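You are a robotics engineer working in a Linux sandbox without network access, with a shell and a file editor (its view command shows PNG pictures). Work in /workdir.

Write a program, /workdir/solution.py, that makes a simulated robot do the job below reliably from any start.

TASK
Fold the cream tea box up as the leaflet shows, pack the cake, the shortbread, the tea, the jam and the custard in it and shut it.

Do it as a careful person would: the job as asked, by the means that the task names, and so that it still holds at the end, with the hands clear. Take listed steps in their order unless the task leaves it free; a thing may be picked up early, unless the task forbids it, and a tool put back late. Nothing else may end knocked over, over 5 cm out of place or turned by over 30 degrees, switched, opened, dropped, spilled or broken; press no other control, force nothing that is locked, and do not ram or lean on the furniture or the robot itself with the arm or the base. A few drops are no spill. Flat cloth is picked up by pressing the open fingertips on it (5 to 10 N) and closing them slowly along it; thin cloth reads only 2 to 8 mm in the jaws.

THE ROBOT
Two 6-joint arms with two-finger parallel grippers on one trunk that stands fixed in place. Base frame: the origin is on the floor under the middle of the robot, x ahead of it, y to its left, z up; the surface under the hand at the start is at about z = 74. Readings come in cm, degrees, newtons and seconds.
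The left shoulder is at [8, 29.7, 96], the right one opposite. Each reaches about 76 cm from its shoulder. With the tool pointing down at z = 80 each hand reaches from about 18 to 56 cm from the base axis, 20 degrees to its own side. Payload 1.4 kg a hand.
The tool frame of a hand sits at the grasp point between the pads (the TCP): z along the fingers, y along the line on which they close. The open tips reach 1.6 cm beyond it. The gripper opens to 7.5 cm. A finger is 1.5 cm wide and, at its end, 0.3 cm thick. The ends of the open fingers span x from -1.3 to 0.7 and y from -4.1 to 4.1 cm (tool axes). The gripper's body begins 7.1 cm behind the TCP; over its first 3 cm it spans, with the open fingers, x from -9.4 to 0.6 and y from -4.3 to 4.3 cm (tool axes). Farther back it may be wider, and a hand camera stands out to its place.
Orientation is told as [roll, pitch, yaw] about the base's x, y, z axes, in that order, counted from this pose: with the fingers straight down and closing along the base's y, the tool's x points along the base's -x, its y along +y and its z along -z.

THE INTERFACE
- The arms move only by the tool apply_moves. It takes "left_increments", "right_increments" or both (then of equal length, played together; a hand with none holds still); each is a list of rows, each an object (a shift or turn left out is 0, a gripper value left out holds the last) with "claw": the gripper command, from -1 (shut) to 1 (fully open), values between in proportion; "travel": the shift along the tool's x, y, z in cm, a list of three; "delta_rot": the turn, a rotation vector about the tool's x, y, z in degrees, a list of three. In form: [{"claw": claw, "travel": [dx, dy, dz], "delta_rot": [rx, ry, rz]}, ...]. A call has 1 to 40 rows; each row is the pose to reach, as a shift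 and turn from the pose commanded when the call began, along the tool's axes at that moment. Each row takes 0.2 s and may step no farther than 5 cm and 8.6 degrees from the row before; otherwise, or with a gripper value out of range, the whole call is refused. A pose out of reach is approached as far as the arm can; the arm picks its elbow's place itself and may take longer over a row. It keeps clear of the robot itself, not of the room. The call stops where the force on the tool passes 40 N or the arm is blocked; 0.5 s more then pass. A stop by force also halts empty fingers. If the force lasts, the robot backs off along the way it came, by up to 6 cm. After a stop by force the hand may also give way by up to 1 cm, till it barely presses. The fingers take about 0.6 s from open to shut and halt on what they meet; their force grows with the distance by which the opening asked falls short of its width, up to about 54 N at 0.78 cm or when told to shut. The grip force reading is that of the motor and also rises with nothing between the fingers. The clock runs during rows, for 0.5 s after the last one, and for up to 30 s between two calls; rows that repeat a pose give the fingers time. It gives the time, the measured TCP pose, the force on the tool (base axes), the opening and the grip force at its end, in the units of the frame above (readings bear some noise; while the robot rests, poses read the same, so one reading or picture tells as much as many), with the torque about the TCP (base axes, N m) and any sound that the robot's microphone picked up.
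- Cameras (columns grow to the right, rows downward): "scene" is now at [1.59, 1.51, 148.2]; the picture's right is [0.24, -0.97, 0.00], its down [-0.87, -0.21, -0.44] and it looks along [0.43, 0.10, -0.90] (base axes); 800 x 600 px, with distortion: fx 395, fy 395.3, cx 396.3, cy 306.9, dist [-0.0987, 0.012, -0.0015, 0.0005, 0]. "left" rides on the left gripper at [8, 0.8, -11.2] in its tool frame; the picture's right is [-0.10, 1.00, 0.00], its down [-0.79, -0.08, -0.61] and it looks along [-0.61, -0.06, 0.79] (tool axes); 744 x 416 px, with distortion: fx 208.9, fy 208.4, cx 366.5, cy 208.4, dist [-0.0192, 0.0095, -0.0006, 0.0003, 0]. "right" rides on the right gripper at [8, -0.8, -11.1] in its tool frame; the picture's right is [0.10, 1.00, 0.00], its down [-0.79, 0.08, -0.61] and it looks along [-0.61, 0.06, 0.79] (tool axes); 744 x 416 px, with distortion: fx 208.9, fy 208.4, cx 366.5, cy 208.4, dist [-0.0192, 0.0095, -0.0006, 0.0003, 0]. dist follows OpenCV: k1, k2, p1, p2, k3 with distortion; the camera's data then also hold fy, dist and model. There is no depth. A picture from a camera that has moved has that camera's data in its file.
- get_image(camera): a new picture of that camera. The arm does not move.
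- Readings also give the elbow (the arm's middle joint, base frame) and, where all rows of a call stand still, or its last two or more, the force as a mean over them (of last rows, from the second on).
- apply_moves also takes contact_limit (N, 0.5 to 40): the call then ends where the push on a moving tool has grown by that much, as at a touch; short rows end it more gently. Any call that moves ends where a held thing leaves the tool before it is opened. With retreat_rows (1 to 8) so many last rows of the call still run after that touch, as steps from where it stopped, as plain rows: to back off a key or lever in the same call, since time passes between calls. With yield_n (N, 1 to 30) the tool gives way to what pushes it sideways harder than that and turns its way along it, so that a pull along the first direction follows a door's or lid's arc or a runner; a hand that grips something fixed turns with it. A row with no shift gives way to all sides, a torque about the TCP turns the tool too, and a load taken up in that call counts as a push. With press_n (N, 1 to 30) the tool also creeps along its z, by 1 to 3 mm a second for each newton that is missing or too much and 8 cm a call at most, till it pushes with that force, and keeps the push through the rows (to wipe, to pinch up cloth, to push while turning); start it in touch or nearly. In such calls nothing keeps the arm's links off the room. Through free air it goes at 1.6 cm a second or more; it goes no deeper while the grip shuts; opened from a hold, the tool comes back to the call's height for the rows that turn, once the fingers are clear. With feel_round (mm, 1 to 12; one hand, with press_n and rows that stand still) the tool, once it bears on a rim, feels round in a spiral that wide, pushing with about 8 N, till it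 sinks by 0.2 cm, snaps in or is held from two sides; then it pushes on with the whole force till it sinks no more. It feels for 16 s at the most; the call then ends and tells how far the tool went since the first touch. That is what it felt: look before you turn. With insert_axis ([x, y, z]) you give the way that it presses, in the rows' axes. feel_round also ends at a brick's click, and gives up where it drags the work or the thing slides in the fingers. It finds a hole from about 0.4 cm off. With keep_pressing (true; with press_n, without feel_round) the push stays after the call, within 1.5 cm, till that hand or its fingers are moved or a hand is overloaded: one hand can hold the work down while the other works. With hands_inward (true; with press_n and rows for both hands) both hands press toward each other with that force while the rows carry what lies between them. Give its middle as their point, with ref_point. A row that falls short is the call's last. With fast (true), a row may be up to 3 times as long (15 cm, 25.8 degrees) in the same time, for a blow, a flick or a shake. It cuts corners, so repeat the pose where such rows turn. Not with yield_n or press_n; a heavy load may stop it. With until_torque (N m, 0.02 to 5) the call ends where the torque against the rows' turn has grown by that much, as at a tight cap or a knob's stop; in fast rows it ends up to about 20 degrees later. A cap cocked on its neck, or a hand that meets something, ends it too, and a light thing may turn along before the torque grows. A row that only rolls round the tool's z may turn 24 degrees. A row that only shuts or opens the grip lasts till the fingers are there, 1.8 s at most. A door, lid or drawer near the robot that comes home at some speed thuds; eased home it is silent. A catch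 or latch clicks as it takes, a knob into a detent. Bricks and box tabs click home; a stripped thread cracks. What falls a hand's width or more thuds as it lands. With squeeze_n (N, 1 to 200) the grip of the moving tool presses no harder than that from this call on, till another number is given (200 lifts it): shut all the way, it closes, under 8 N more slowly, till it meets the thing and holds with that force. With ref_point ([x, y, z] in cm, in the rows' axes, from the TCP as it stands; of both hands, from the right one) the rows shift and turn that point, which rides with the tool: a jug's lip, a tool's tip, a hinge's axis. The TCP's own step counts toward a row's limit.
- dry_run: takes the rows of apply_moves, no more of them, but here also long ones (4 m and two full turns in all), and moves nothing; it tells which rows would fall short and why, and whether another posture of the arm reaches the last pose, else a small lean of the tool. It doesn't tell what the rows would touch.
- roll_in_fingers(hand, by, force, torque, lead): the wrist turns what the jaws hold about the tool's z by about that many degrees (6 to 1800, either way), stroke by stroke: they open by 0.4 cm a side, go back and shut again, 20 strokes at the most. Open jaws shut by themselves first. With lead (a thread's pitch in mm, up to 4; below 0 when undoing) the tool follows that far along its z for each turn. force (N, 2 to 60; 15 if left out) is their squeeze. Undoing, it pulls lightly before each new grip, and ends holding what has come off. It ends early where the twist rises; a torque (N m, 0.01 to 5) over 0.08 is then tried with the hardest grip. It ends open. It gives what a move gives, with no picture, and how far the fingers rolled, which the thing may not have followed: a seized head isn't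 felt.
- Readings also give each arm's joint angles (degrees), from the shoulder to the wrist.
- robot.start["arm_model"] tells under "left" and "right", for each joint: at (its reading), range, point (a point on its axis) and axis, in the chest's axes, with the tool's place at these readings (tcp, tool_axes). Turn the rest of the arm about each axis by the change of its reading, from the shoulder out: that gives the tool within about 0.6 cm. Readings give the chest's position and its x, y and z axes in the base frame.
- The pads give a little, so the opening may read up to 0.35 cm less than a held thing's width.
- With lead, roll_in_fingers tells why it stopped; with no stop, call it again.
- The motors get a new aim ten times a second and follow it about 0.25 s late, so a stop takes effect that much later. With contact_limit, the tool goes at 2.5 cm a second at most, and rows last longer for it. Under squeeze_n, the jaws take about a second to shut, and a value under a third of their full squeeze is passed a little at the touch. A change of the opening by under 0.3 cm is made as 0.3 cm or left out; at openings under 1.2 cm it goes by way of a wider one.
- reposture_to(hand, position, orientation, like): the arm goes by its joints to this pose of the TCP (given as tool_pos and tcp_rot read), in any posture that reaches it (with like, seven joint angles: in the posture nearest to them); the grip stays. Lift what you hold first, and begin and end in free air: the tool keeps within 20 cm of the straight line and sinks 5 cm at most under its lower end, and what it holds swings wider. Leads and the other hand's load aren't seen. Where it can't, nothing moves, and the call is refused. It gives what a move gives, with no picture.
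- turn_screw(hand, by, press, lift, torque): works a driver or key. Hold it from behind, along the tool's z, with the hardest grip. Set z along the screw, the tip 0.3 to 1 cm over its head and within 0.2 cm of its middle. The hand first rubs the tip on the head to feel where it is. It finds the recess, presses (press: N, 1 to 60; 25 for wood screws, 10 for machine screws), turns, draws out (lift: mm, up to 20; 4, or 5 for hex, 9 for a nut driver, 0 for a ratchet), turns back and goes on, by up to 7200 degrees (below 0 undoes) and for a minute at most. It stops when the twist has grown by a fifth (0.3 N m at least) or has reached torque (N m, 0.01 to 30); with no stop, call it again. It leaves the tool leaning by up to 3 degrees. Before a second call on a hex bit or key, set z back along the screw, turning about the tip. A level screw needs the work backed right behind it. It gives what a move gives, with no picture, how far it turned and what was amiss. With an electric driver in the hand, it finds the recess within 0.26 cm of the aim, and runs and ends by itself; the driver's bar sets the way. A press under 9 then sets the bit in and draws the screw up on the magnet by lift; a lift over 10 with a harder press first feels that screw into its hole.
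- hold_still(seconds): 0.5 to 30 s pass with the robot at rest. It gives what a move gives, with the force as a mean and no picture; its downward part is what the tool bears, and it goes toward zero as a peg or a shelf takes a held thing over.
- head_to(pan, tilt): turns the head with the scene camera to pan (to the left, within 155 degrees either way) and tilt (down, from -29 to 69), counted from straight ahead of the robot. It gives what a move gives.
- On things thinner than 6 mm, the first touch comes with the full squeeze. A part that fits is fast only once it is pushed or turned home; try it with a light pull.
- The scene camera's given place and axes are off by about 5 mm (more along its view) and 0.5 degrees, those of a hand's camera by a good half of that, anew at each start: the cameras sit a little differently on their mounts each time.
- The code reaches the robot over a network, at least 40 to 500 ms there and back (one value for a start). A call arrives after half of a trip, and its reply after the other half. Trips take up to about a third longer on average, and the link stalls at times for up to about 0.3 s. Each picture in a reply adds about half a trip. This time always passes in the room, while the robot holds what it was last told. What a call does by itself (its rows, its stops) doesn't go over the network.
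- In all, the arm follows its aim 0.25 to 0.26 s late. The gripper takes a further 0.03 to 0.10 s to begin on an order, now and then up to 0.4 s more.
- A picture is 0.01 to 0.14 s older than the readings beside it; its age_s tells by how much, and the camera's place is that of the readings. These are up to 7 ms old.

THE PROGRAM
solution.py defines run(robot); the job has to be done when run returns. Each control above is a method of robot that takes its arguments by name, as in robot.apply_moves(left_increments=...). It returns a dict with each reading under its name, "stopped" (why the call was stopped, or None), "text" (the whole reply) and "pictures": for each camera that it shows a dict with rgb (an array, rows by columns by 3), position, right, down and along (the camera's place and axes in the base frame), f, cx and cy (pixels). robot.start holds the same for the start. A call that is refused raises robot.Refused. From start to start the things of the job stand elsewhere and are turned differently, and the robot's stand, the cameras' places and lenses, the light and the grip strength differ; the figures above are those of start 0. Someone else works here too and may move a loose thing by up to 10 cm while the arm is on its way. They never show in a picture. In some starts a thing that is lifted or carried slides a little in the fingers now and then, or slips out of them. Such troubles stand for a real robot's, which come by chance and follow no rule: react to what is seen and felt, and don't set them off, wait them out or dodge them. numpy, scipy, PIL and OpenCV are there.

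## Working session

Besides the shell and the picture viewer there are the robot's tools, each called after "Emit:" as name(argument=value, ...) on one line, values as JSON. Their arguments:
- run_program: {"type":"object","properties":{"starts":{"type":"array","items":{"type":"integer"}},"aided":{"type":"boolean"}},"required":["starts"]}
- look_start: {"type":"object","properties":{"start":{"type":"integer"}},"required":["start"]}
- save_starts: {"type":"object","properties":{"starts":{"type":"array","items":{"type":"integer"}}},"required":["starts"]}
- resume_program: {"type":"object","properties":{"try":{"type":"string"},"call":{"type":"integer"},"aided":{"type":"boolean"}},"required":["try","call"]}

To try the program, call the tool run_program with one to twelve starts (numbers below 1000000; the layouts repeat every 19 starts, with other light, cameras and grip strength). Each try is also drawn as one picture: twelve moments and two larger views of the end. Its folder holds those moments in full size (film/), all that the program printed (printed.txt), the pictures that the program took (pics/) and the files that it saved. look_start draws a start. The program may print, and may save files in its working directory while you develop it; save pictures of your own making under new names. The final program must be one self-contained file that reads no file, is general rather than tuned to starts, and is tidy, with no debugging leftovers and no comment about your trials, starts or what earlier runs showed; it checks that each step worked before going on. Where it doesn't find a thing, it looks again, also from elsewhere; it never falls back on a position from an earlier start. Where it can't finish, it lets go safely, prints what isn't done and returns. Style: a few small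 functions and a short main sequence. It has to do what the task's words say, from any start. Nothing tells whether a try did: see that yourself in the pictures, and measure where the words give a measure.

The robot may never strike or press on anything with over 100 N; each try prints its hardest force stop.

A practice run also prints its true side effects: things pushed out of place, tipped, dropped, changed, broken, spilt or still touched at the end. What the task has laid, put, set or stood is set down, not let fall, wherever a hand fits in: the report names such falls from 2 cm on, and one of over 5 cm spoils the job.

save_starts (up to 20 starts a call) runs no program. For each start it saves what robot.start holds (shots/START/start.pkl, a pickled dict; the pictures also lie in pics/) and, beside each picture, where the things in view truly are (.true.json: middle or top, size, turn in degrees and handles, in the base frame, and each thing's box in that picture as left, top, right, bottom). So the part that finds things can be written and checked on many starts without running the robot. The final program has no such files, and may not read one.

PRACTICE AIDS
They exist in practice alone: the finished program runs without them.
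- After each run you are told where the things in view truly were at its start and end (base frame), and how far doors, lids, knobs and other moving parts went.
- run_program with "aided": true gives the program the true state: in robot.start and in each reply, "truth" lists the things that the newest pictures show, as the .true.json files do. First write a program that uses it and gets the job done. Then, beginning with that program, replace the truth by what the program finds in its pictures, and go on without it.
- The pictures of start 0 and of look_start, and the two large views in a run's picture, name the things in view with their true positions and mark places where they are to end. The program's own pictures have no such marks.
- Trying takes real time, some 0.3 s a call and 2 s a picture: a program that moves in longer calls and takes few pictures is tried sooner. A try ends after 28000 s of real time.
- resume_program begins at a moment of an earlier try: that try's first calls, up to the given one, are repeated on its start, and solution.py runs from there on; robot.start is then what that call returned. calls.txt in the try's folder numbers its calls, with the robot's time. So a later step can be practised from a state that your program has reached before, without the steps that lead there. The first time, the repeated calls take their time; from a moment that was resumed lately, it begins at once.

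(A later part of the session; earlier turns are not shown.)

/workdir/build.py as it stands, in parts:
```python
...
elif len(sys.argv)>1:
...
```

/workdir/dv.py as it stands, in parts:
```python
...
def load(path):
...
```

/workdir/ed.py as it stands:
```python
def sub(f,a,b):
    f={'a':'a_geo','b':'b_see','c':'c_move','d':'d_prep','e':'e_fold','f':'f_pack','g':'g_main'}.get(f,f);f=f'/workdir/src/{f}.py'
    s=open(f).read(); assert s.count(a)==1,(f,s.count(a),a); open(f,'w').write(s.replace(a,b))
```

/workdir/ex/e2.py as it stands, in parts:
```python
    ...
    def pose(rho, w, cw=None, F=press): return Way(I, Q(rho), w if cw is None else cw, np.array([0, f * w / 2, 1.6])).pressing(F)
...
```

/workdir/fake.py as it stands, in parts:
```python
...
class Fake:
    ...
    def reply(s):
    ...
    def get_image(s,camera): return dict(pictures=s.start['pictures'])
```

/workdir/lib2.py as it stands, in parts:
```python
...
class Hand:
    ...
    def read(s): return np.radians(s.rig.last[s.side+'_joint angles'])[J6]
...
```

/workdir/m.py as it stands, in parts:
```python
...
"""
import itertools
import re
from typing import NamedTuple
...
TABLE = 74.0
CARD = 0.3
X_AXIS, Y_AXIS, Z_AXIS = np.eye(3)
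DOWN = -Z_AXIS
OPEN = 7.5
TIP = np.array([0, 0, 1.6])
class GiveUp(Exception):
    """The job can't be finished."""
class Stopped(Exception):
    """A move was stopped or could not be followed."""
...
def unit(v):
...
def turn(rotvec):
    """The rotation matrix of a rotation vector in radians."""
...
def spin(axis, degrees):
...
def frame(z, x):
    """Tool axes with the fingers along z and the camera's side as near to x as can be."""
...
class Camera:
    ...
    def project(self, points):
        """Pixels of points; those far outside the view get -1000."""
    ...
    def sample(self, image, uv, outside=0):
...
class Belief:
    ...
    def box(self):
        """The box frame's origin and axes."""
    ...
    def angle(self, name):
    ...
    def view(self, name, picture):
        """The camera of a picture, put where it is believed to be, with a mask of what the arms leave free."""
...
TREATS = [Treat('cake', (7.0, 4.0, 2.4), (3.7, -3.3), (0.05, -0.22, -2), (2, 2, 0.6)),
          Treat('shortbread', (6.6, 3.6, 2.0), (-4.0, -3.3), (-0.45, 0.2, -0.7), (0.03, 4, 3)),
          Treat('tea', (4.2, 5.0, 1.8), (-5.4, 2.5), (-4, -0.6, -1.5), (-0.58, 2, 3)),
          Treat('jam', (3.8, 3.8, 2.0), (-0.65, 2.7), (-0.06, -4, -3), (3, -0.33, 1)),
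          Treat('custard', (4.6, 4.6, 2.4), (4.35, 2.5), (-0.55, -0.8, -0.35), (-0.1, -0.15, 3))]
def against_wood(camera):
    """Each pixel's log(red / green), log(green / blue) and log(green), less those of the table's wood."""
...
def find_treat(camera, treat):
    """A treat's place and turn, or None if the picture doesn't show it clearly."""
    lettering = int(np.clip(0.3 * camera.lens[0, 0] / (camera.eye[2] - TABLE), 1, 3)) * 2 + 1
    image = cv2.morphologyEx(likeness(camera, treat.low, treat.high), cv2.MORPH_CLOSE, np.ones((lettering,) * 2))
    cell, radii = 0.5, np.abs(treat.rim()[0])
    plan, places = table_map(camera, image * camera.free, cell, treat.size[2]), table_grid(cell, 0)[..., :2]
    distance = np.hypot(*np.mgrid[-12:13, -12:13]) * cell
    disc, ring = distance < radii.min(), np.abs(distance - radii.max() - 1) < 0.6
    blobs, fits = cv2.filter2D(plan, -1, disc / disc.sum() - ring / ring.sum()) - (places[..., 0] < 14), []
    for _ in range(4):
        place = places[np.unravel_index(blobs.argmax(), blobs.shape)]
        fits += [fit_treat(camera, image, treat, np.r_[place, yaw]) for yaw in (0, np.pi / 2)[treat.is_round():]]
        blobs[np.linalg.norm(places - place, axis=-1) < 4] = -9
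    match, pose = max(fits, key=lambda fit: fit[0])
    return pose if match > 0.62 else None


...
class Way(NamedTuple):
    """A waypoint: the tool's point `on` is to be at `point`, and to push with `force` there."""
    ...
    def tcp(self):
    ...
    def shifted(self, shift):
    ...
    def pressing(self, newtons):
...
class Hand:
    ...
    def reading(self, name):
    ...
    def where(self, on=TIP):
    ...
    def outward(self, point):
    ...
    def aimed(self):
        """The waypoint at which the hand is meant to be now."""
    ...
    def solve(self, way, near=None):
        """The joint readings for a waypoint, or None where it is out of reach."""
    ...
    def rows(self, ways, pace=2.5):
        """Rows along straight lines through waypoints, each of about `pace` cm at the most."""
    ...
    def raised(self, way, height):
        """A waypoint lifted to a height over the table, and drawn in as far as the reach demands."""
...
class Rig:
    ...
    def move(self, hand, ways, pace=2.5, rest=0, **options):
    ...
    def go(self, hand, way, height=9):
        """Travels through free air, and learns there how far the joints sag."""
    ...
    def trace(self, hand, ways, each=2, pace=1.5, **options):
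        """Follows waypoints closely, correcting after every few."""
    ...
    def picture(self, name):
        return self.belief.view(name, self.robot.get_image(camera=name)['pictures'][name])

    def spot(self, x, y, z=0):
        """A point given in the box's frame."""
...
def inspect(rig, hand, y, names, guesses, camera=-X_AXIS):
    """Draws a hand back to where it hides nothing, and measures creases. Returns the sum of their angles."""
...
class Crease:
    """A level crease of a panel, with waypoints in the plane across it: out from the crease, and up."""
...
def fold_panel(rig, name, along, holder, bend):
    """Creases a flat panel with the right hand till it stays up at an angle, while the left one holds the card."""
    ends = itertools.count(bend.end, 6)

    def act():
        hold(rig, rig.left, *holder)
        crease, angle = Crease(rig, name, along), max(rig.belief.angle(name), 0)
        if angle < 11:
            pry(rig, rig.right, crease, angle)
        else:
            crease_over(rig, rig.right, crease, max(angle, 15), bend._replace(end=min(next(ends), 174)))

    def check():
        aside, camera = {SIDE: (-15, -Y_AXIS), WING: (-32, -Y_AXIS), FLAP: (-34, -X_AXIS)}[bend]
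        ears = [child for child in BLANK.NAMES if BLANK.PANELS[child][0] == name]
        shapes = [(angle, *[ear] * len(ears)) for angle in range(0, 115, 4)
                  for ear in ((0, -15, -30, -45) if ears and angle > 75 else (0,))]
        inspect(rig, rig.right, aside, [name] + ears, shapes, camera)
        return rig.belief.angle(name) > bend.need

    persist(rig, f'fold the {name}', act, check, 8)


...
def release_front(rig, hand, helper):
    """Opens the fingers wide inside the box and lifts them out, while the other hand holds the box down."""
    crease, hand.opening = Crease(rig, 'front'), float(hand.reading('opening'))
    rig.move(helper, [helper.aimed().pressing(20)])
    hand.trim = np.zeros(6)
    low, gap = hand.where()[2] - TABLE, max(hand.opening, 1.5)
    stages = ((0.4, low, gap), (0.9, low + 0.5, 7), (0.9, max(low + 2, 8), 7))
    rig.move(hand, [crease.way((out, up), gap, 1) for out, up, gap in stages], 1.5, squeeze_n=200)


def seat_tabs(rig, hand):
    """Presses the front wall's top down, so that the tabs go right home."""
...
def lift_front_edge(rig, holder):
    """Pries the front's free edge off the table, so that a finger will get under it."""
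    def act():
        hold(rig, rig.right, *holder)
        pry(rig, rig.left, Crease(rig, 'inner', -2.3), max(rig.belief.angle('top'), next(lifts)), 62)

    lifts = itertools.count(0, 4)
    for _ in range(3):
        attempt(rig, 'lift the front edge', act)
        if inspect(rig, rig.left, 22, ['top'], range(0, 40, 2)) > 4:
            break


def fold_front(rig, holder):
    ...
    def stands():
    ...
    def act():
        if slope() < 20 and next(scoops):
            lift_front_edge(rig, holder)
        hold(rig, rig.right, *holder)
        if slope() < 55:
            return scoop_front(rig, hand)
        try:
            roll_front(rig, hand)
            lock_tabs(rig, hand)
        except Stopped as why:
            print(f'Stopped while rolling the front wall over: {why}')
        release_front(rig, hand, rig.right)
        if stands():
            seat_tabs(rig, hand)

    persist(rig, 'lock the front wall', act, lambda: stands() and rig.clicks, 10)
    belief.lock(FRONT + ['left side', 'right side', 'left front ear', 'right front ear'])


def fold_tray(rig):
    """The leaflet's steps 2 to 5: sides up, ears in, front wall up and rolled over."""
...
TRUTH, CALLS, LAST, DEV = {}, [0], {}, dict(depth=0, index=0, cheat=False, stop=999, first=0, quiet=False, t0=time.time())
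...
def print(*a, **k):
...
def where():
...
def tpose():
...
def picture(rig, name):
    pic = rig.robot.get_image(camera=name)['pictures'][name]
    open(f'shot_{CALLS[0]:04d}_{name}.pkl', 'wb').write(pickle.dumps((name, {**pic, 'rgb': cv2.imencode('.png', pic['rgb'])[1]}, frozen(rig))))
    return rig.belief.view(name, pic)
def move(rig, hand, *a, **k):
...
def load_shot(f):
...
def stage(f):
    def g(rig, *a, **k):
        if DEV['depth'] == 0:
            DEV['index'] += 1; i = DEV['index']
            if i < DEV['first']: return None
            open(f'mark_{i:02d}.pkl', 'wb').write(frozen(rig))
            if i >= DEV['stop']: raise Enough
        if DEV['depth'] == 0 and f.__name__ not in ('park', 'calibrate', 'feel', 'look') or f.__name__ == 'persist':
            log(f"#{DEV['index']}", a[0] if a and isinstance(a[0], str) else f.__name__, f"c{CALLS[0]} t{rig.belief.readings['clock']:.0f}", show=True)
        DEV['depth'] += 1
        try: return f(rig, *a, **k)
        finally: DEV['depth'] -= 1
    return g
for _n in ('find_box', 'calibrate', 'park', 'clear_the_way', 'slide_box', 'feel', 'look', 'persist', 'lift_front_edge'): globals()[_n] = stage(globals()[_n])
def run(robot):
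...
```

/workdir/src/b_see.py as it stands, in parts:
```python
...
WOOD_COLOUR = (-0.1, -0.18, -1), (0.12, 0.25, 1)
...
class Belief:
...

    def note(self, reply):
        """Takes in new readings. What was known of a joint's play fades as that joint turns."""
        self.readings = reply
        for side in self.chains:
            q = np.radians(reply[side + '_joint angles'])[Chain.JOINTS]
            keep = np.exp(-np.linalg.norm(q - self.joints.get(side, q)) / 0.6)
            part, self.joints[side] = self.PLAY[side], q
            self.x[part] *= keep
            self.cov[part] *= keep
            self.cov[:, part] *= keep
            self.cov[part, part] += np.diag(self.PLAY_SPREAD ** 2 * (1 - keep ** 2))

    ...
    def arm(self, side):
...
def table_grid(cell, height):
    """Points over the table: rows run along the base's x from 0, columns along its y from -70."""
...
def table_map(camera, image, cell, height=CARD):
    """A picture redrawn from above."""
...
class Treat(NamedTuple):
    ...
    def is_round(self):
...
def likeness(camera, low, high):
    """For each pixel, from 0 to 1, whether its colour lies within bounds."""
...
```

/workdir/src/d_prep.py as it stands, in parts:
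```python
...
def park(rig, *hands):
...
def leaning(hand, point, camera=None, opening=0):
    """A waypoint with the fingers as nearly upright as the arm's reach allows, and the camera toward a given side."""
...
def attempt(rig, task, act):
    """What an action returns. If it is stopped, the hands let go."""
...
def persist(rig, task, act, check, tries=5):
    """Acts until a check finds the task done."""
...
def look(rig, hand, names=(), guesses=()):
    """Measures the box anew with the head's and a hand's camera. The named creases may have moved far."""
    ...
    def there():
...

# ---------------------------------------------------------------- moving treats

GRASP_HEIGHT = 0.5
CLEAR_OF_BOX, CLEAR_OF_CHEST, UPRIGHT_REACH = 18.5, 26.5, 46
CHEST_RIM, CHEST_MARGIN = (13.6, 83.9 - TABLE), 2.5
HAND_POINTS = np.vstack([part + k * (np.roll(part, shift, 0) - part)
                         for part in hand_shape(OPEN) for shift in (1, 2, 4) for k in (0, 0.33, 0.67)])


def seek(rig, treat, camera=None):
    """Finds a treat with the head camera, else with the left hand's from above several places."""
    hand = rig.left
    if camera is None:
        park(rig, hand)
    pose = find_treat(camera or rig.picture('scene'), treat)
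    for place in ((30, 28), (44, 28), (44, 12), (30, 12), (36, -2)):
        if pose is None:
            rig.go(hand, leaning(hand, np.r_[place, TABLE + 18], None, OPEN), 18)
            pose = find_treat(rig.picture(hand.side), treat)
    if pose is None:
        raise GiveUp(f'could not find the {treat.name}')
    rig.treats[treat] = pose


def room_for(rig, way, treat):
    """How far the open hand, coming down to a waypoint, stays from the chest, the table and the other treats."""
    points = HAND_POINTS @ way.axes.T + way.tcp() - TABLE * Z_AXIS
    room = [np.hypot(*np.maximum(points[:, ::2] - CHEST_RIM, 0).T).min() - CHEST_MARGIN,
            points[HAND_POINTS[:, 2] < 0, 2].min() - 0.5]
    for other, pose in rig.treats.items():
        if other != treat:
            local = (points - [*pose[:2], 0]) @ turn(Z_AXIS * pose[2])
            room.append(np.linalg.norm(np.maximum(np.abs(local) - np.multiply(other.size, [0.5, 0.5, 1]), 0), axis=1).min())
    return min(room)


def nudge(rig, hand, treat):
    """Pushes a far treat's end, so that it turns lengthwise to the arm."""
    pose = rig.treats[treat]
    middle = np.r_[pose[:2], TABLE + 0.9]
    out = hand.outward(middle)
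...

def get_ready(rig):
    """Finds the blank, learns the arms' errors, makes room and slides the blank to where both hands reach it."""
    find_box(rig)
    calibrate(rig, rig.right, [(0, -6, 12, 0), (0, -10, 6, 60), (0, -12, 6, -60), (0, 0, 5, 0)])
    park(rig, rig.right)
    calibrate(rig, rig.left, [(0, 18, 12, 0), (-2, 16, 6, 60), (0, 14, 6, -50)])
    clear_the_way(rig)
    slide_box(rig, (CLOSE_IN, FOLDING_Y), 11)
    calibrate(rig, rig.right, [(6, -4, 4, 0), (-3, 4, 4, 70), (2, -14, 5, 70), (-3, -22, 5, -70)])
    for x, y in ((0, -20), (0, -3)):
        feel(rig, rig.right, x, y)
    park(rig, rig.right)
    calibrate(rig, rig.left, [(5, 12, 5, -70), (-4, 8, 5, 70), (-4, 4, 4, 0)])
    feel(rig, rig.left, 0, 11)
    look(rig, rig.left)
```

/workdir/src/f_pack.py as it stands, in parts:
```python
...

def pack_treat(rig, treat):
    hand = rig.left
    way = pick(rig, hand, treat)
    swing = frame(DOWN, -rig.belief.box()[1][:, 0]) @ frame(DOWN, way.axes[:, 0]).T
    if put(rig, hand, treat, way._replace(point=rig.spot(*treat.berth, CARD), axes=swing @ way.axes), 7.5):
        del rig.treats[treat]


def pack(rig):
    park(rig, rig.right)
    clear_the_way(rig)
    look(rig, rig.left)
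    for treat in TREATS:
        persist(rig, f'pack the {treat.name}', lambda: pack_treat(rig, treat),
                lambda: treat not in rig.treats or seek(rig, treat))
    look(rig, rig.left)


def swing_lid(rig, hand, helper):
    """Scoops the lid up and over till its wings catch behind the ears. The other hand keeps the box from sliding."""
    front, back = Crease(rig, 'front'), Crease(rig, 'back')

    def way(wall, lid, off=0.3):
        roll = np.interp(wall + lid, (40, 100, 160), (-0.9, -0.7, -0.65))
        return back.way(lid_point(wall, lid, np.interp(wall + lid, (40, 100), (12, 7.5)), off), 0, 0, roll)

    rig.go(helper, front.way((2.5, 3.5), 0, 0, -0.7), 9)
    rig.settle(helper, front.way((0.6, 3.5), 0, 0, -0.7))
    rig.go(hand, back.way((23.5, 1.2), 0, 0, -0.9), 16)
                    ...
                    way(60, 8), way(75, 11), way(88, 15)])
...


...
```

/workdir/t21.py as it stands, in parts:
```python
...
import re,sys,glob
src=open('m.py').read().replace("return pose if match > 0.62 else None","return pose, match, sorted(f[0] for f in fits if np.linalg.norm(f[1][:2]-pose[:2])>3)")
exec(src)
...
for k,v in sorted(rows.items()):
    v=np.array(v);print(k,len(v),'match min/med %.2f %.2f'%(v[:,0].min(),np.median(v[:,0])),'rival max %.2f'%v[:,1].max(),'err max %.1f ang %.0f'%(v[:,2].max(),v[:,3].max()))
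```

View /workdir/v/a.png

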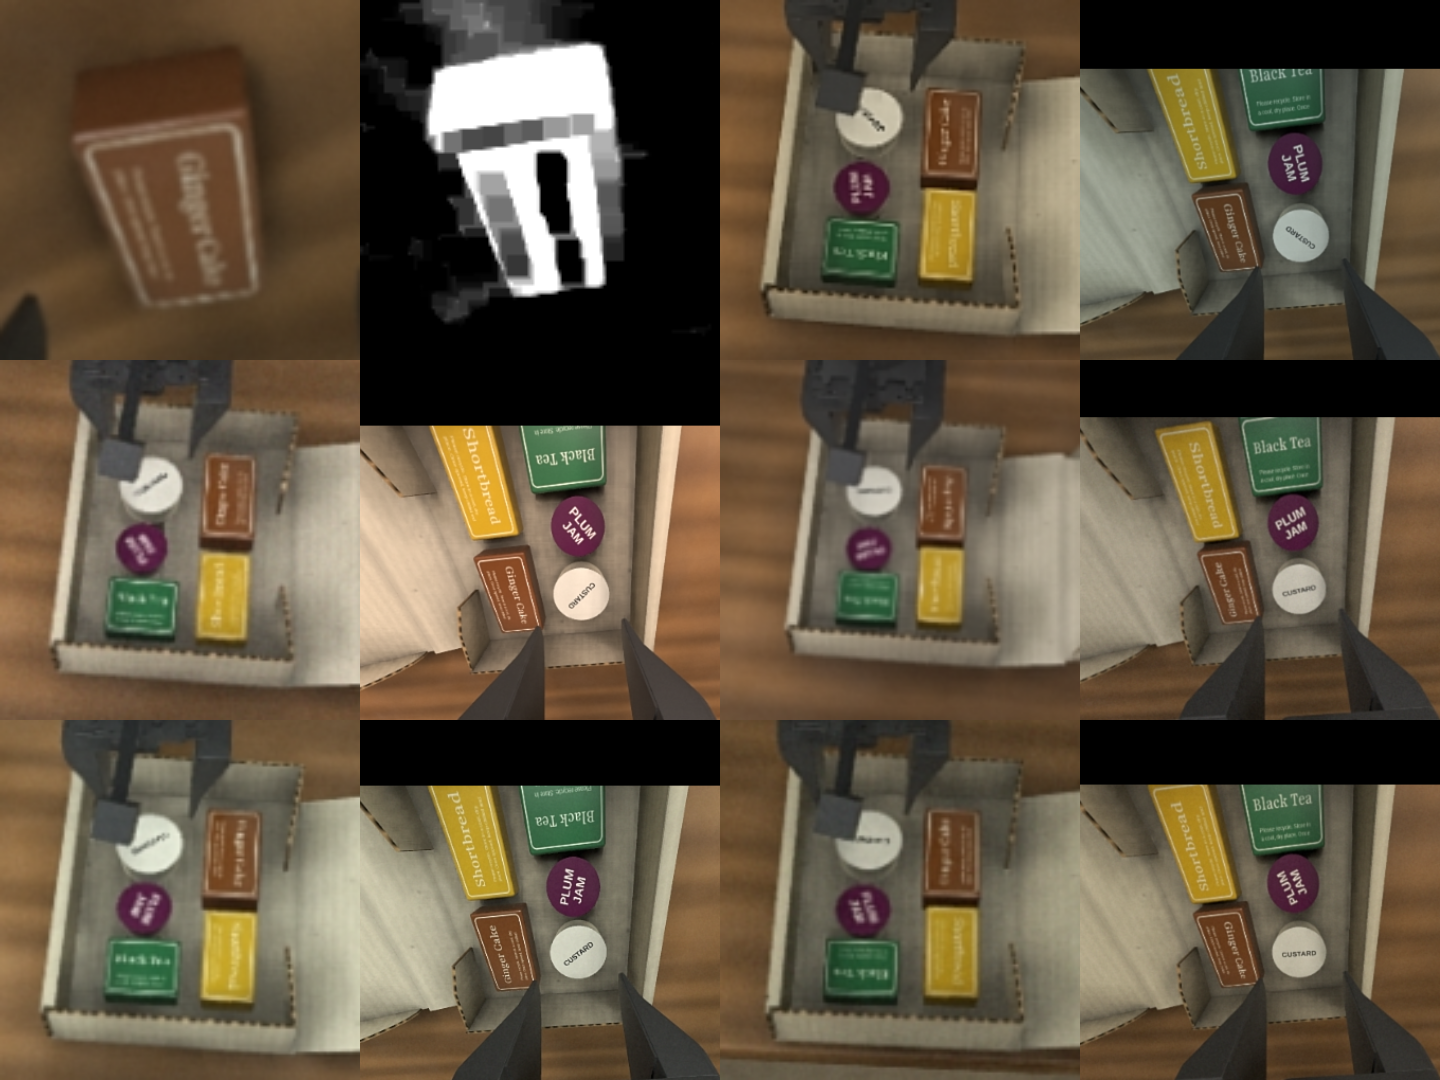

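```bash
cd /workdir; export OMP_NUM_THREADS=1; cat > t26.py <<'E'
"""custard lid colour statistics"""
from m import *
import sys
t=TREATS[4];rows={}
for d in sorted(glob.glob('runs/07[25]_*')):
    n={}
    for f in sorted(glob.glob(d+'/shot_*.pkl')):
        if 'right' in f: continue
        rig,name,pic=load_shot(f)
        if 'custard' not in TRUTH or TRUTH['custard']['call']<CALLS[0]-2: continue
        o,B=rig.belief.box();c=np.array(TRUTH['custard']['centre']);inbox=bool((np.abs(((c-o)@B)[:2])<9).all())
        if name=='left' and np.linalg.norm(c[:2]-rig.left.where()[:2])>(5 if not inbox else 9): continue
        if inbox and rig.belief.angle('back')>45 or inbox and CALLS[0]>pickle.load(open(d+'/mark_42.pkl','rb'))[1]: continue
        if n.get((name,inbox),0)>=2: continue
        cam=rig.belief.view(name,pic);col=against_wood(cam);c=c+np.r_[rig.belief.x[:2]-tpose()[:2],1.2]
        if name=='left' and not inbox: c[:2]=find_treat(cam,t)[:2] if find_treat(cam,t) is not None else c[:2]
        a=np.exp(2j*np.pi*np.arange(24)/24);ring=lambda r:cam.project(c+np.c_[r*a.real,r*a.imag,0*a.real])[None]
        if cam.sample(cam.free,ring(1.4)).mean()<.6: continue
        n[name,inbox]=n.get((name,inbox),0)+1
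        rows.setdefault((name,inbox),[]).append(np.r_[np.median(cam.sample(col,ring(1.4))[0],0),np.percentile(cam.sample(col,ring(3.2))[0][:,2],[50,80])])
for k,v in rows.items(): v=np.array(v);print(k,len(v),'min',v.min(0),'med',np.median(v,0),'max',v.max(0))
E
python3 t26.py
```

```text
('scene', False) 32 min [-0.31 -0.43 -0.43 -0.4  -0.34] med [-0.28 -0.34  0.89 -0.08  0.09] max [-0.04 -0.07  1.25  0.77  0.79]
('left', False) 20 min [-0.36 -0.36  0.71 -0.38 -0.14] med [-0.28 -0.33  0.83 -0.11  0.01] max [-0.27 -0.3   0.96  0.02  0.24]
('left', True) 5 min [-0.28 -0.33  0.74 -0.03  0.15] med [-0.27 -0.32  0.76  0.08  0.18] max [-0.27 -0.32  0.82  0.1   0.22]
```

```bash
cd /workdir; export OMP_NUM_THREADS=1; python3 - <<'E'
from ed import sub
sub('b','''    """A treat's size, its place in the box, and the bounds of its colour as `against_wood` tells it."""''','''    """A treat's size, its place in the box, the bounds of its colour (see `against_wood`) and where that begins."""''')
sub('b','''    high: tuple

''','''    high: tuple
    bare_height: float = 0

''')
sub('b',"(-0.55, -0.8, -0.35), (-0.1, -0.15, 3))]","(-0.55, -0.8, 0.45), (-0.1, -0.15, 3), 2.4)]")
sub('b','''    height = TABLE + treat.size[2] * (((points - complex(*camera.eye[:2])) / normals).real > 0)
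''','''    far_side = ((points - complex(*camera.eye[:2])) / normals).real > 0
    height = TABLE + np.where(far_side, treat.size[2], treat.bare_height)
''')
E
cat > t27.py <<'E'
"""custard: lid-only against whole silhouette"""
import re,sys,glob
src=open('m.py').read().replace("return pose if match > 0.62 else None","return pose, match, sorted(f[0] for f in fits if np.linalg.norm(f[1][:2]-pose[:2])>3)")
exec(src)
t=TREATS[4];old=t._replace(low=(-.55,-.8,-.35),bare_height=0);rows={}
for d in sorted(glob.glob('runs/'+sys.argv[1])):
    n={}
    for f in sorted(glob.glob(d+'/shot_*.pkl')):
        if 'right' in f: continue
        rig,name,pic=load_shot(f)
        if 'custard' not in TRUTH: continue
        o,B=rig.belief.box();c=np.array(TRUTH['custard']['centre']);inbox=bool((np.abs(((c-o)@B)[:2])<9).all())
        if name=='left' and (np.linalg.norm(c[:2]-rig.left.where()[:2])>(5 if not inbox else 9) or rig.left.where()[2]>TABLE+9): continue
        if name=='scene' and not inbox and (rig.left.where()[1]<40 or rig.right.where()[1]>-40): continue
        if inbox and CALLS[0]>pickle.load(open(d+'/mark_42.pkl','rb'))[1]: continue
        if n.get((name,inbox),0)>=3: continue
        n[name,inbox]=n.get((name,inbox),0)+1;cam=rig.belief.view(name,pic)
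        (p,m,oth),(q,mq,_)=find_treat(cam,t),find_treat(cam,old);e=p[:2]-q[:2] if not inbox else p[:2]-rig.spot(*t.berth)[:2]
        rows.setdefault((name,inbox),[]).append((m,max(oth+[0]),*e))
        if m<.7 or np.abs(e).max()>.8: print(f[5:],'%.2f %.2f'%(m,mq),e)
for k,v in rows.items(): v=np.array(v);print(k,len(v),'min',v.min(0),'med',np.median(v,0),'max',v.max(0))
E
python3 build.py; (python3 t27.py '072_*' > v/o1.txt &  python3 t27.py '075_*' > v/o2.txt; wait); cat v/o1.txt v/o2.txt
```

```text
('scene', False) 24 min [ 1.    0.32 -0.38 -0.28] med [ 1.    0.64 -0.32 -0.08] max [ 1.    0.84 -0.14  0.12]
('left', False) 8 min [ 0.93  0.32 -0.4  -0.04] med [ 1.    0.61 -0.23  0.12] max [ 1.    0.84 -0.08  0.36]
075_start11/shot_0736_scene.pkl 0.59 0.67 [ 25.61 -11.56]
075_start22/shot_0728_scene.pkl 0.65 0.68 [-15.62  45.97]
075_start26/shot_0806_scene.pkl 0.59 0.65 [-12.52  47.83]
075_start6/shot_0674_scene.pkl 0.54 0.66 [32.56 29.38]
075_start8/shot_0659_scene.pkl 0.72 0.67 [-15.06  54.03]
('scene', False) 24 min [ 1.    0.44 -0.46 -0.44] med [ 1.    0.62 -0.38 -0.09] max [ 1.    0.76 -0.12  0.14]
('left', False) 13 min [ 0.92  0.32 -0.28  0.  ] med [ 1.    0.5  -0.2   0.12] max [1.   0.72 0.08 0.28]
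('scene', True) 5 min [  0.54   0.43 -15.62 -11.56] med [  0.59   0.54 -12.52  45.97] max [ 0.72  0.56 32.56 54.03]
('left', True) 5 min [ 1.    0.54 -0.09 -0.03] med [ 1.    0.56  0.12 -0.02] max [1.   0.62 0.26 0.09]
```

```bash
cd /workdir; export OMP_NUM_THREADS=1; python3 - <<'E'
from ed import sub
sub('b','''    """A treat's size, its place in the box, the bounds of its colour (see `against_wood`) and where that begins."""''',
'''    """A treat's size, its place in the box, and the bounds of its colour as `against_wood` tells it."""''')
sub('b','''    bare_height: float = 0
''','''    least_match: float = 0.55
    lid_only: bool = False
''')
sub('b',"(-0.1, -0.15, 3), 2.4)]","(-0.1, -0.15, 3), 0.88, True)]")
sub('b',"TABLE + np.where(far_side, treat.size[2], treat.bare_height)","TABLE + treat.size[2] * (far_side | treat.lid_only)")
sub('b',"return pose if match > 0.62 else None","return pose if match > treat.least_match else None")
sub('c','''    def note(self, reply):
        self.belief.note(reply)
        self.clicks += sum(heard.count('click') for heard in re.findall('heard: .*', reply['text']))
        return reply
''','''    def listen(self, reply):
        self.clicks += sum(heard.count('click') for heard in re.findall('heard: .*', reply['text']))
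        return reply

    def note(self, reply):
        self.belief.note(reply)
        return self.listen(reply)
''')
sub('c',"self.robot.get_image(camera=name)['pictures'][name])","self.listen(self.robot.get_image(camera=name))['pictures'][name])")
sub('dev',"pic = rig.robot.get_image(camera=name)['pictures'][name]","pic = rig.listen(rig.robot.get_image(camera=name))['pictures'][name]")
s=open('src/d_prep.py').read()
i=s.index('# ---------------------------------------------------------------- moving treats');j=s.index('def get_ready(')
s=s[:i]+'''# ---------------------------------------------------------------- moving treats

GRASP_HEIGHT = 0.5
CLEAR_OF_BOX, CLEAR_OF_CHEST, UPRIGHT_REACH = 18.5, 26.5, 46
CHEST_RIM, CHEST_MARGIN = (13.6, 83.9 - TABLE), 2.5
INSIDE_WALLS = (9.35, 7.4)


def locate(rig, treat, camera=None):
    """Finds a treat with the head camera, else with the left hand's from above several places. False if it can't."""
    def from_above(place):
        rig.go(hand, leaning(hand, np.r_[place, TABLE + 18], None, OPEN), 18)
        return find_treat(rig.picture(hand.side), treat)

    hand = rig.left
    if camera is None:
        park(rig, hand)
    pose = find_treat(camera or rig.picture('scene'), treat)
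    for place in ((30, 28), (44, 28), (44, 12), (30, 12), (36, -2), (45, -1)):
        if pose is None:
            pose = attempt(rig, f'look for the {treat.name}', lambda: from_above(place))
    if pose is not None:
        rig.treats[treat] = pose
    return pose is not None


def seek(rig, treat, camera=None):
    if not locate(rig, treat, camera):
        raise GiveUp(f'could not find the {treat.name}')


def inset(rig, points):
    """How far points lie inside the box's walls, seen from above."""
    origin, axes = rig.belief.box()
    return (INSIDE_WALLS - np.abs((points[..., :2] - origin[:2]) @ axes[:2, :2])).min(-1)


@functools.cache
def hand_points(opening):
    return np.vstack([part + k * (np.roll(part, shift, 0) - part)
                      for part in hand_shape(opening) for shift in (1, 2, 4) for k in (0, 0.33, 0.67)])


def chest_room(way):
    """How far the hand, coming down to a waypoint, stays from the robot's chest."""
    points = hand_points(OPEN) @ way.axes.T + way.tcp() - TABLE * Z_AXIS
    return np.hypot(*np.maximum(points[:, ::2] - CHEST_RIM, 0).T).min() - CHEST_MARGIN


def room_for(rig, way, treat):
    """How far the hand, coming down to a treat, stays from the chest, the table, the box and the other treats."""
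    points = hand_points(way.opening) @ way.axes.T + way.tcp() - TABLE * Z_AXIS
    room = [chest_room(way), points[hand_points(way.opening)[:, 2] < 0, 2].min() - 0.5]
    if rig.belief.angle('front') > 45:
        insets = inset(rig, points[points[:, 2] < 6])
        room.append(insets.min() if inset(rig, way.point) > 0 else -1 - insets.max())
    for other, pose in rig.treats.items():
        if other != treat:
            local = np.abs((points - [*pose[:2], 0]) @ turn(Z_AXIS * pose[2]))
            room.append(np.linalg.norm(np.maximum(local - np.multiply(other.size, [0.5, 0.5, 1]), 0), axis=1).min())
    return min(room)


def nudge(rig, hand, treat):
    """Pushes a far treat's end, so that it turns lengthwise to the arm."""
    pose = rig.treats[treat]
    middle = np.r_[pose[:2], TABLE + 0.9]
    out = hand.outward(middle)
    along, across = (axis * np.sign(axis @ out) for axis in turn(Z_AXIS * pose[2]).T[:2])
    end = middle + along * (treat.size[0] / 2 - 1.2) - across * treat.size[1] / 2
    way = leaning(hand, end + 2.5 * across, np.cross(Z_AXIS, out))
    rig.reach(hand, way.shifted(3 * Z_AXIS - 4.5 * across))
    rig.trace(hand, [way.shifted(-k * across) for k in (4.5, 3, 1.5, 0, 2)], 1)


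def foot(rig, treat):
    """The middle of a treat's underside."""
    return np.r_[rig.treats[treat][:2], TABLE + CARD * (inset(rig, rig.treats[treat]) > 0)]


def grasp(rig, hand, treat):
    """The most upright and least crowded waypoint at which the open fingers straddle a treat."""
    point, choices = foot(rig, treat) + GRASP_HEIGHT * Z_AXIS, []
    out, opening = hand.outward(point), treat.size[1] + 1.3 if inset(rig, point) > 0 else OPEN
    headings, rolls = (range(0, 360, 15), [0]) if treat.is_round() else ((0, 180), range(-21, 22, 3))
    for heading in headings:
        along, across = (turn(Z_AXIS * rig.treats[treat][2]) @ spin(Z_AXIS, heading)).T[:2]
        if along @ out > -0.35:
            for pitch, roll in np.radians(list(itertools.product(range(-24, 53, 3), rolls))):
                fingers, lean = DOWN + np.tan(pitch) * along + np.tan(roll) * across, abs(pitch) + 2.2 * abs(roll)
                way = Way(point + 0.75 * lean * Z_AXIS, frame(fingers, -along), opening)
                crowding = max(0, 1.5 - room_for(rig, way, treat))
                choices.append((lean + crowding - 0.1 * along @ out, way))
    for _, way in sorted(choices, key=lambda choice: choice[0]):
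        if hand.solve(way.shifted(1.5 * out)) is not None:
            return way
    nudge(rig, hand, treat)
    raise Stopped(f'the {treat.name} had to be turned first')


def pick(rig, hand, treat):
    """Looks at a treat from just above and closes on it. Returns that waypoint, given for the treat's foot."""
    for _ in range(4):
        expected = rig.treats[treat]
        rig.reach(hand, grasp(rig, hand, treat).shifted(3.8 * Z_AXIS), 8)
        seen = find_treat(rig.picture(hand.side), treat)
        if seen is not None:
            rig.treats[treat] = seen
        elif inset(rig, expected) < 0:
            seek(rig, treat)
            continue
        if np.linalg.norm((rig.treats[treat] - expected)[:2]) < 2.5:
            way, point = grasp(rig, hand, treat), foot(rig, treat)
            rig.reach(hand, way.shifted(3.5 * Z_AXIS), 0)
            rig.trace(hand, [way.shifted(k * Z_AXIS) for k in (1.5, 0)], 1)
            hand.opening = 0
            rig.move(hand, [way._replace(opening=0)], rest=8, squeeze_n=3.5)
            along, miss = unit(way.axes[:, 0] * [1, 1, 0]), point - hand.where()
            return Way(point, way.axes, 0, TIP + way.axes.T @ (along * (along @ miss) + Z_AXIS * miss[2]))
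    raise Stopped(f'the {treat.name} is not where it was seen')


def put(rig, hand, way, height):
    """Carries what the fingers hold over at a height and sets it down. False if it got away before that."""
    steps = [functools.partial(rig.rise, hand, height),
             functools.partial(rig.reach, hand, way.shifted((height - 1) * Z_AXIS), height)]
    for step in steps + [functools.partial(rig.trace, hand, [way.shifted(k * Z_AXIS)]) for k in (2.5, 0.8, -0.1)]:
        step()
        if hand.reading('opening') < 1.2:
            return False
    hand.opening = float(hand.reading('opening'))
    way = way._replace(opening=hand.opening + 0.9)
    rig.move(hand, [way], rest=3)
    rig.move(hand, [way.shifted(3 * Z_AXIS), hand.raised(way, height)], 1.5, squeeze_n=200)
    return True


def move_treat(rig, treat, goal_for, height):
    """Takes a treat to the waypoint that a function gives for its grasp, or else back. True if it got there."""
    start = pick(rig, rig.left, treat)
    try:
        if put(rig, rig.left, goal_for(start), height):
            return True
    except Stopped as why:
        print(f'Putting the {treat.name} back: {why}')
        put(rig, rig.left, start, height)
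    raise Stopped(f'the {treat.name} did not get there')


def turned_to(way, point, camera):
    """A waypoint moved to a point and swung round, so that the camera is toward a given side."""
    return way._replace(point=point, axes=frame(DOWN, camera) @ frame(DOWN, way.axes[:, 0]).T @ way.axes)


def table_room(camera):
    """For each cell of a 1 cm grid, how far it lies inside the table's edge."""
    wood = table_map(camera, likeness(camera, *WOOD_COLOUR), 1, 0) > 0.5
    wood = cv2.morphologyEx(wood.astype(np.uint8), cv2.MORPH_OPEN, np.ones((3, 3)))
    table = max(cv2.findContours(wood, cv2.RETR_EXTERNAL, cv2.CHAIN_APPROX_SIMPLE)[0], key=cv2.contourArea)
    return cv2.distanceTransform(cv2.fillConvexPoly(0 * wood, cv2.convexHull(table), 1), cv2.DIST_L2, 5)


def is_handy(rig, places, margin=0):
    """Whether treats at these places are clear of the work on the box, and in reach of the upright left hand."""
    reach = np.linalg.norm(places - rig.left.chain.points[0, :2], axis=-1)
    return (places - margin > (CLEAR_OF_CHEST, CLEAR_OF_BOX)).all(-1) & (reach < UPRIGHT_REACH - margin)


def handy_place(rig, treat, room, way):
    """Where to set a grasped treat aside, well apart from the others. A leaning hand needs a far place."""
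    hand, places = rig.left, table_grid(1, 0)
    places = places[(room > 4.5) & is_handy(rig, places[..., :2], 1.5)]
    others = np.array([pose[:2] for other, pose in rig.treats.items() if other != treat])
    apart = np.linalg.norm(places[:, None, :2] - others, axis=2).min(1)
    merit = 20 * np.minimum(apart, 9) + places[:, 0] * np.sign(way.axes[2, 2] + 0.95) - np.abs(places[:, 1] - 30)
    for place in places[np.argsort(-merit)]:
        goal = turned_to(way, place, -hand.outward(place))
        if chest_room(goal) > 1.5 and all(hand.solve(goal.shifted(k * Z_AXIS)) is not None for k in (0, 5)):
            return goal
    return way


def clear_the_way(rig):
    """Finds the treats, and sets aside those that are in the way of the work or too far off to be packed."""
    park(rig, rig.left)
    camera = rig.picture('scene')
    for treat in TREATS:
        seek(rig, treat, camera)
    room, shoulder = table_room(camera), rig.left.chain.points[0, :2]
    for treat in sorted(TREATS, key=lambda treat: np.linalg.norm(rig.treats[treat][:2] - shoulder)):
        if not is_handy(rig, rig.treats[treat][:2]):
            persist(rig, f'set the {treat.name} aside',
                    lambda: move_treat(rig, treat, functools.partial(handy_place, rig, treat, room), 4.5),
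                    lambda: seek(rig, treat) or is_handy(rig, rig.treats[treat][:2]))


'''+s[j:]
open('src/d_prep.py','w').write(s)
sub('a','import itertools\n','import functools\nimport itertools\n')
s=open('src/f_pack.py').read()
i=s.index('def pack_treat(');j=s.index('def swing_lid(')
s=s[:i]+'''def pack_treat(rig, treat):
    """Sets a treat down on its berth, and again if it slipped or is seen off it. At the last, in the box will do."""
    def berth(way):
        return turned_to(way, rig.spot(*treat.berth, CARD), -rig.belief.box()[1][:, 0])

    for tries in range(6):
        set_down = attempt(rig, f'pack the {treat.name}', lambda: move_treat(rig, treat, berth, 7.5))
        if set_down:
            rig.treats[treat] = np.r_[rig.spot(*treat.berth)[:2], rig.belief.x[2]]
        if not locate(rig, treat) and not set_down:
            break
        off = np.linalg.norm((rig.treats[treat] - rig.spot(*treat.berth))[:2])
        if set_down and off < 1.3 or tries > 2 and inset(rig, rig.treats[treat]) > 0:
            return
        look(rig, rig.left)
    raise GiveUp(f'could not pack the {treat.name}')


def pack(rig):
    park(rig, rig.right)
    clear_the_way(rig)
    look(rig, rig.left)
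    for treat in TREATS:
        pack_treat(rig, treat)
    inspect(rig, rig.left, 4, [], [])


'''+s[j:]
open('src/f_pack.py','w').write(s)
sub('dev',"'persist', 'lift_front_edge')","'persist', 'lift_front_edge', 'pack_treat', 'inspect')")
sub('dev',"not in ('park', 'calibrate', 'feel', 'look') or","not in ('park', 'calibrate', 'feel', 'look', 'inspect') or")
sub('dev',"a[0] if a and isinstance(a[0], str) else f.__name__,","a[0] if a and isinstance(a[0], str) else 'pack ' + a[0].name if f.__name__ == 'pack_treat' else f.__name__,")
# folding
sub('e','''    crease, hand.opening = Crease(rig, 'front'), float(hand.reading('opening'))
    rig.move(helper, [helper.aimed().pressing(20)])
    hand.trim = np.zeros(6)
    low, gap''','''    crease, hand.trim = Crease(rig, 'front'), np.zeros(6)
    rig.move(hand, [hand.aimed()._replace(point=hand.where())], rest=2)
    rig.move(helper, [helper.aimed().pressing(20)])
    hand.opening = float(hand.reading('opening'))
    low, gap''')
sub('e','"""Opens the fingers wide inside the box and lifts them out, while the other hand holds the box down."""','"""Eases off, opens the fingers inside the box and lifts them out, while the other hand holds the box down."""')
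sub('e','''        release_front(rig, hand, rig.right)
        if stands():
            seat_tabs(rig, hand)

    persist(rig, 'lock the front wall', act, lambda: stands() and rig.clicks, 10)
''','''        release_front(rig, hand, rig.right)

    def check():
        if stands():
            seat_tabs(rig, hand)
            return stands() and rig.clicks

    persist(rig, 'lock the front wall', act, check, 10)
''')
sub('e','''    ends = itertools.count(bend.end, 6)
''','''    ends, enough = itertools.count(bend.end, 6), itertools.count(16, -1.5)
''')
sub('e','if angle < 11:','if angle < max(next(enough), 9):')
sub('e','''        if inspect(rig, rig.left, 22, ['top'], range(0, 40, 2)) > 4:
''','''        if attempt(rig, 'look at it', lambda: inspect(rig, rig.left, 22, ['top'], range(0, 40, 2)) > 4):
''')
E
python3 --version; python3 build.py cheat=0; cat t19.py | head -30
```

```text
Python 3.13.15
from m import *
import json,m
rig=thaw(open('runs/072_start2/mark_05.pkl','rb').read())[0]
m.nudge=lambda *a:None
for n in range(19):
    d=json.load(open(f'truth/{n}.json')); rig.treats={t:np.array([*d[t.name][:2],np.radians(d[t.name][2])]) for t in TREATS}
    for t in TREATS:
        p=rig.treats[t]
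        if p[0]>27.5 and np.hypot(p[0]-8,p[1]-29.7)<44: continue
        t0=time.time()
        try: w=grasp(rig,rig.left,t)
        except Stopped: print(n,t.name,p[:2],'NUDGE'); continue
        print(n,t.name,p[:2],'z',(w.axes[:,2]*10).round()/10,'x',w.axes[:,0],'room %.1f h %.1f t %.1f'%(room_for(rig,w,t),w.point[2]-TABLE,time.time()-t0))
```

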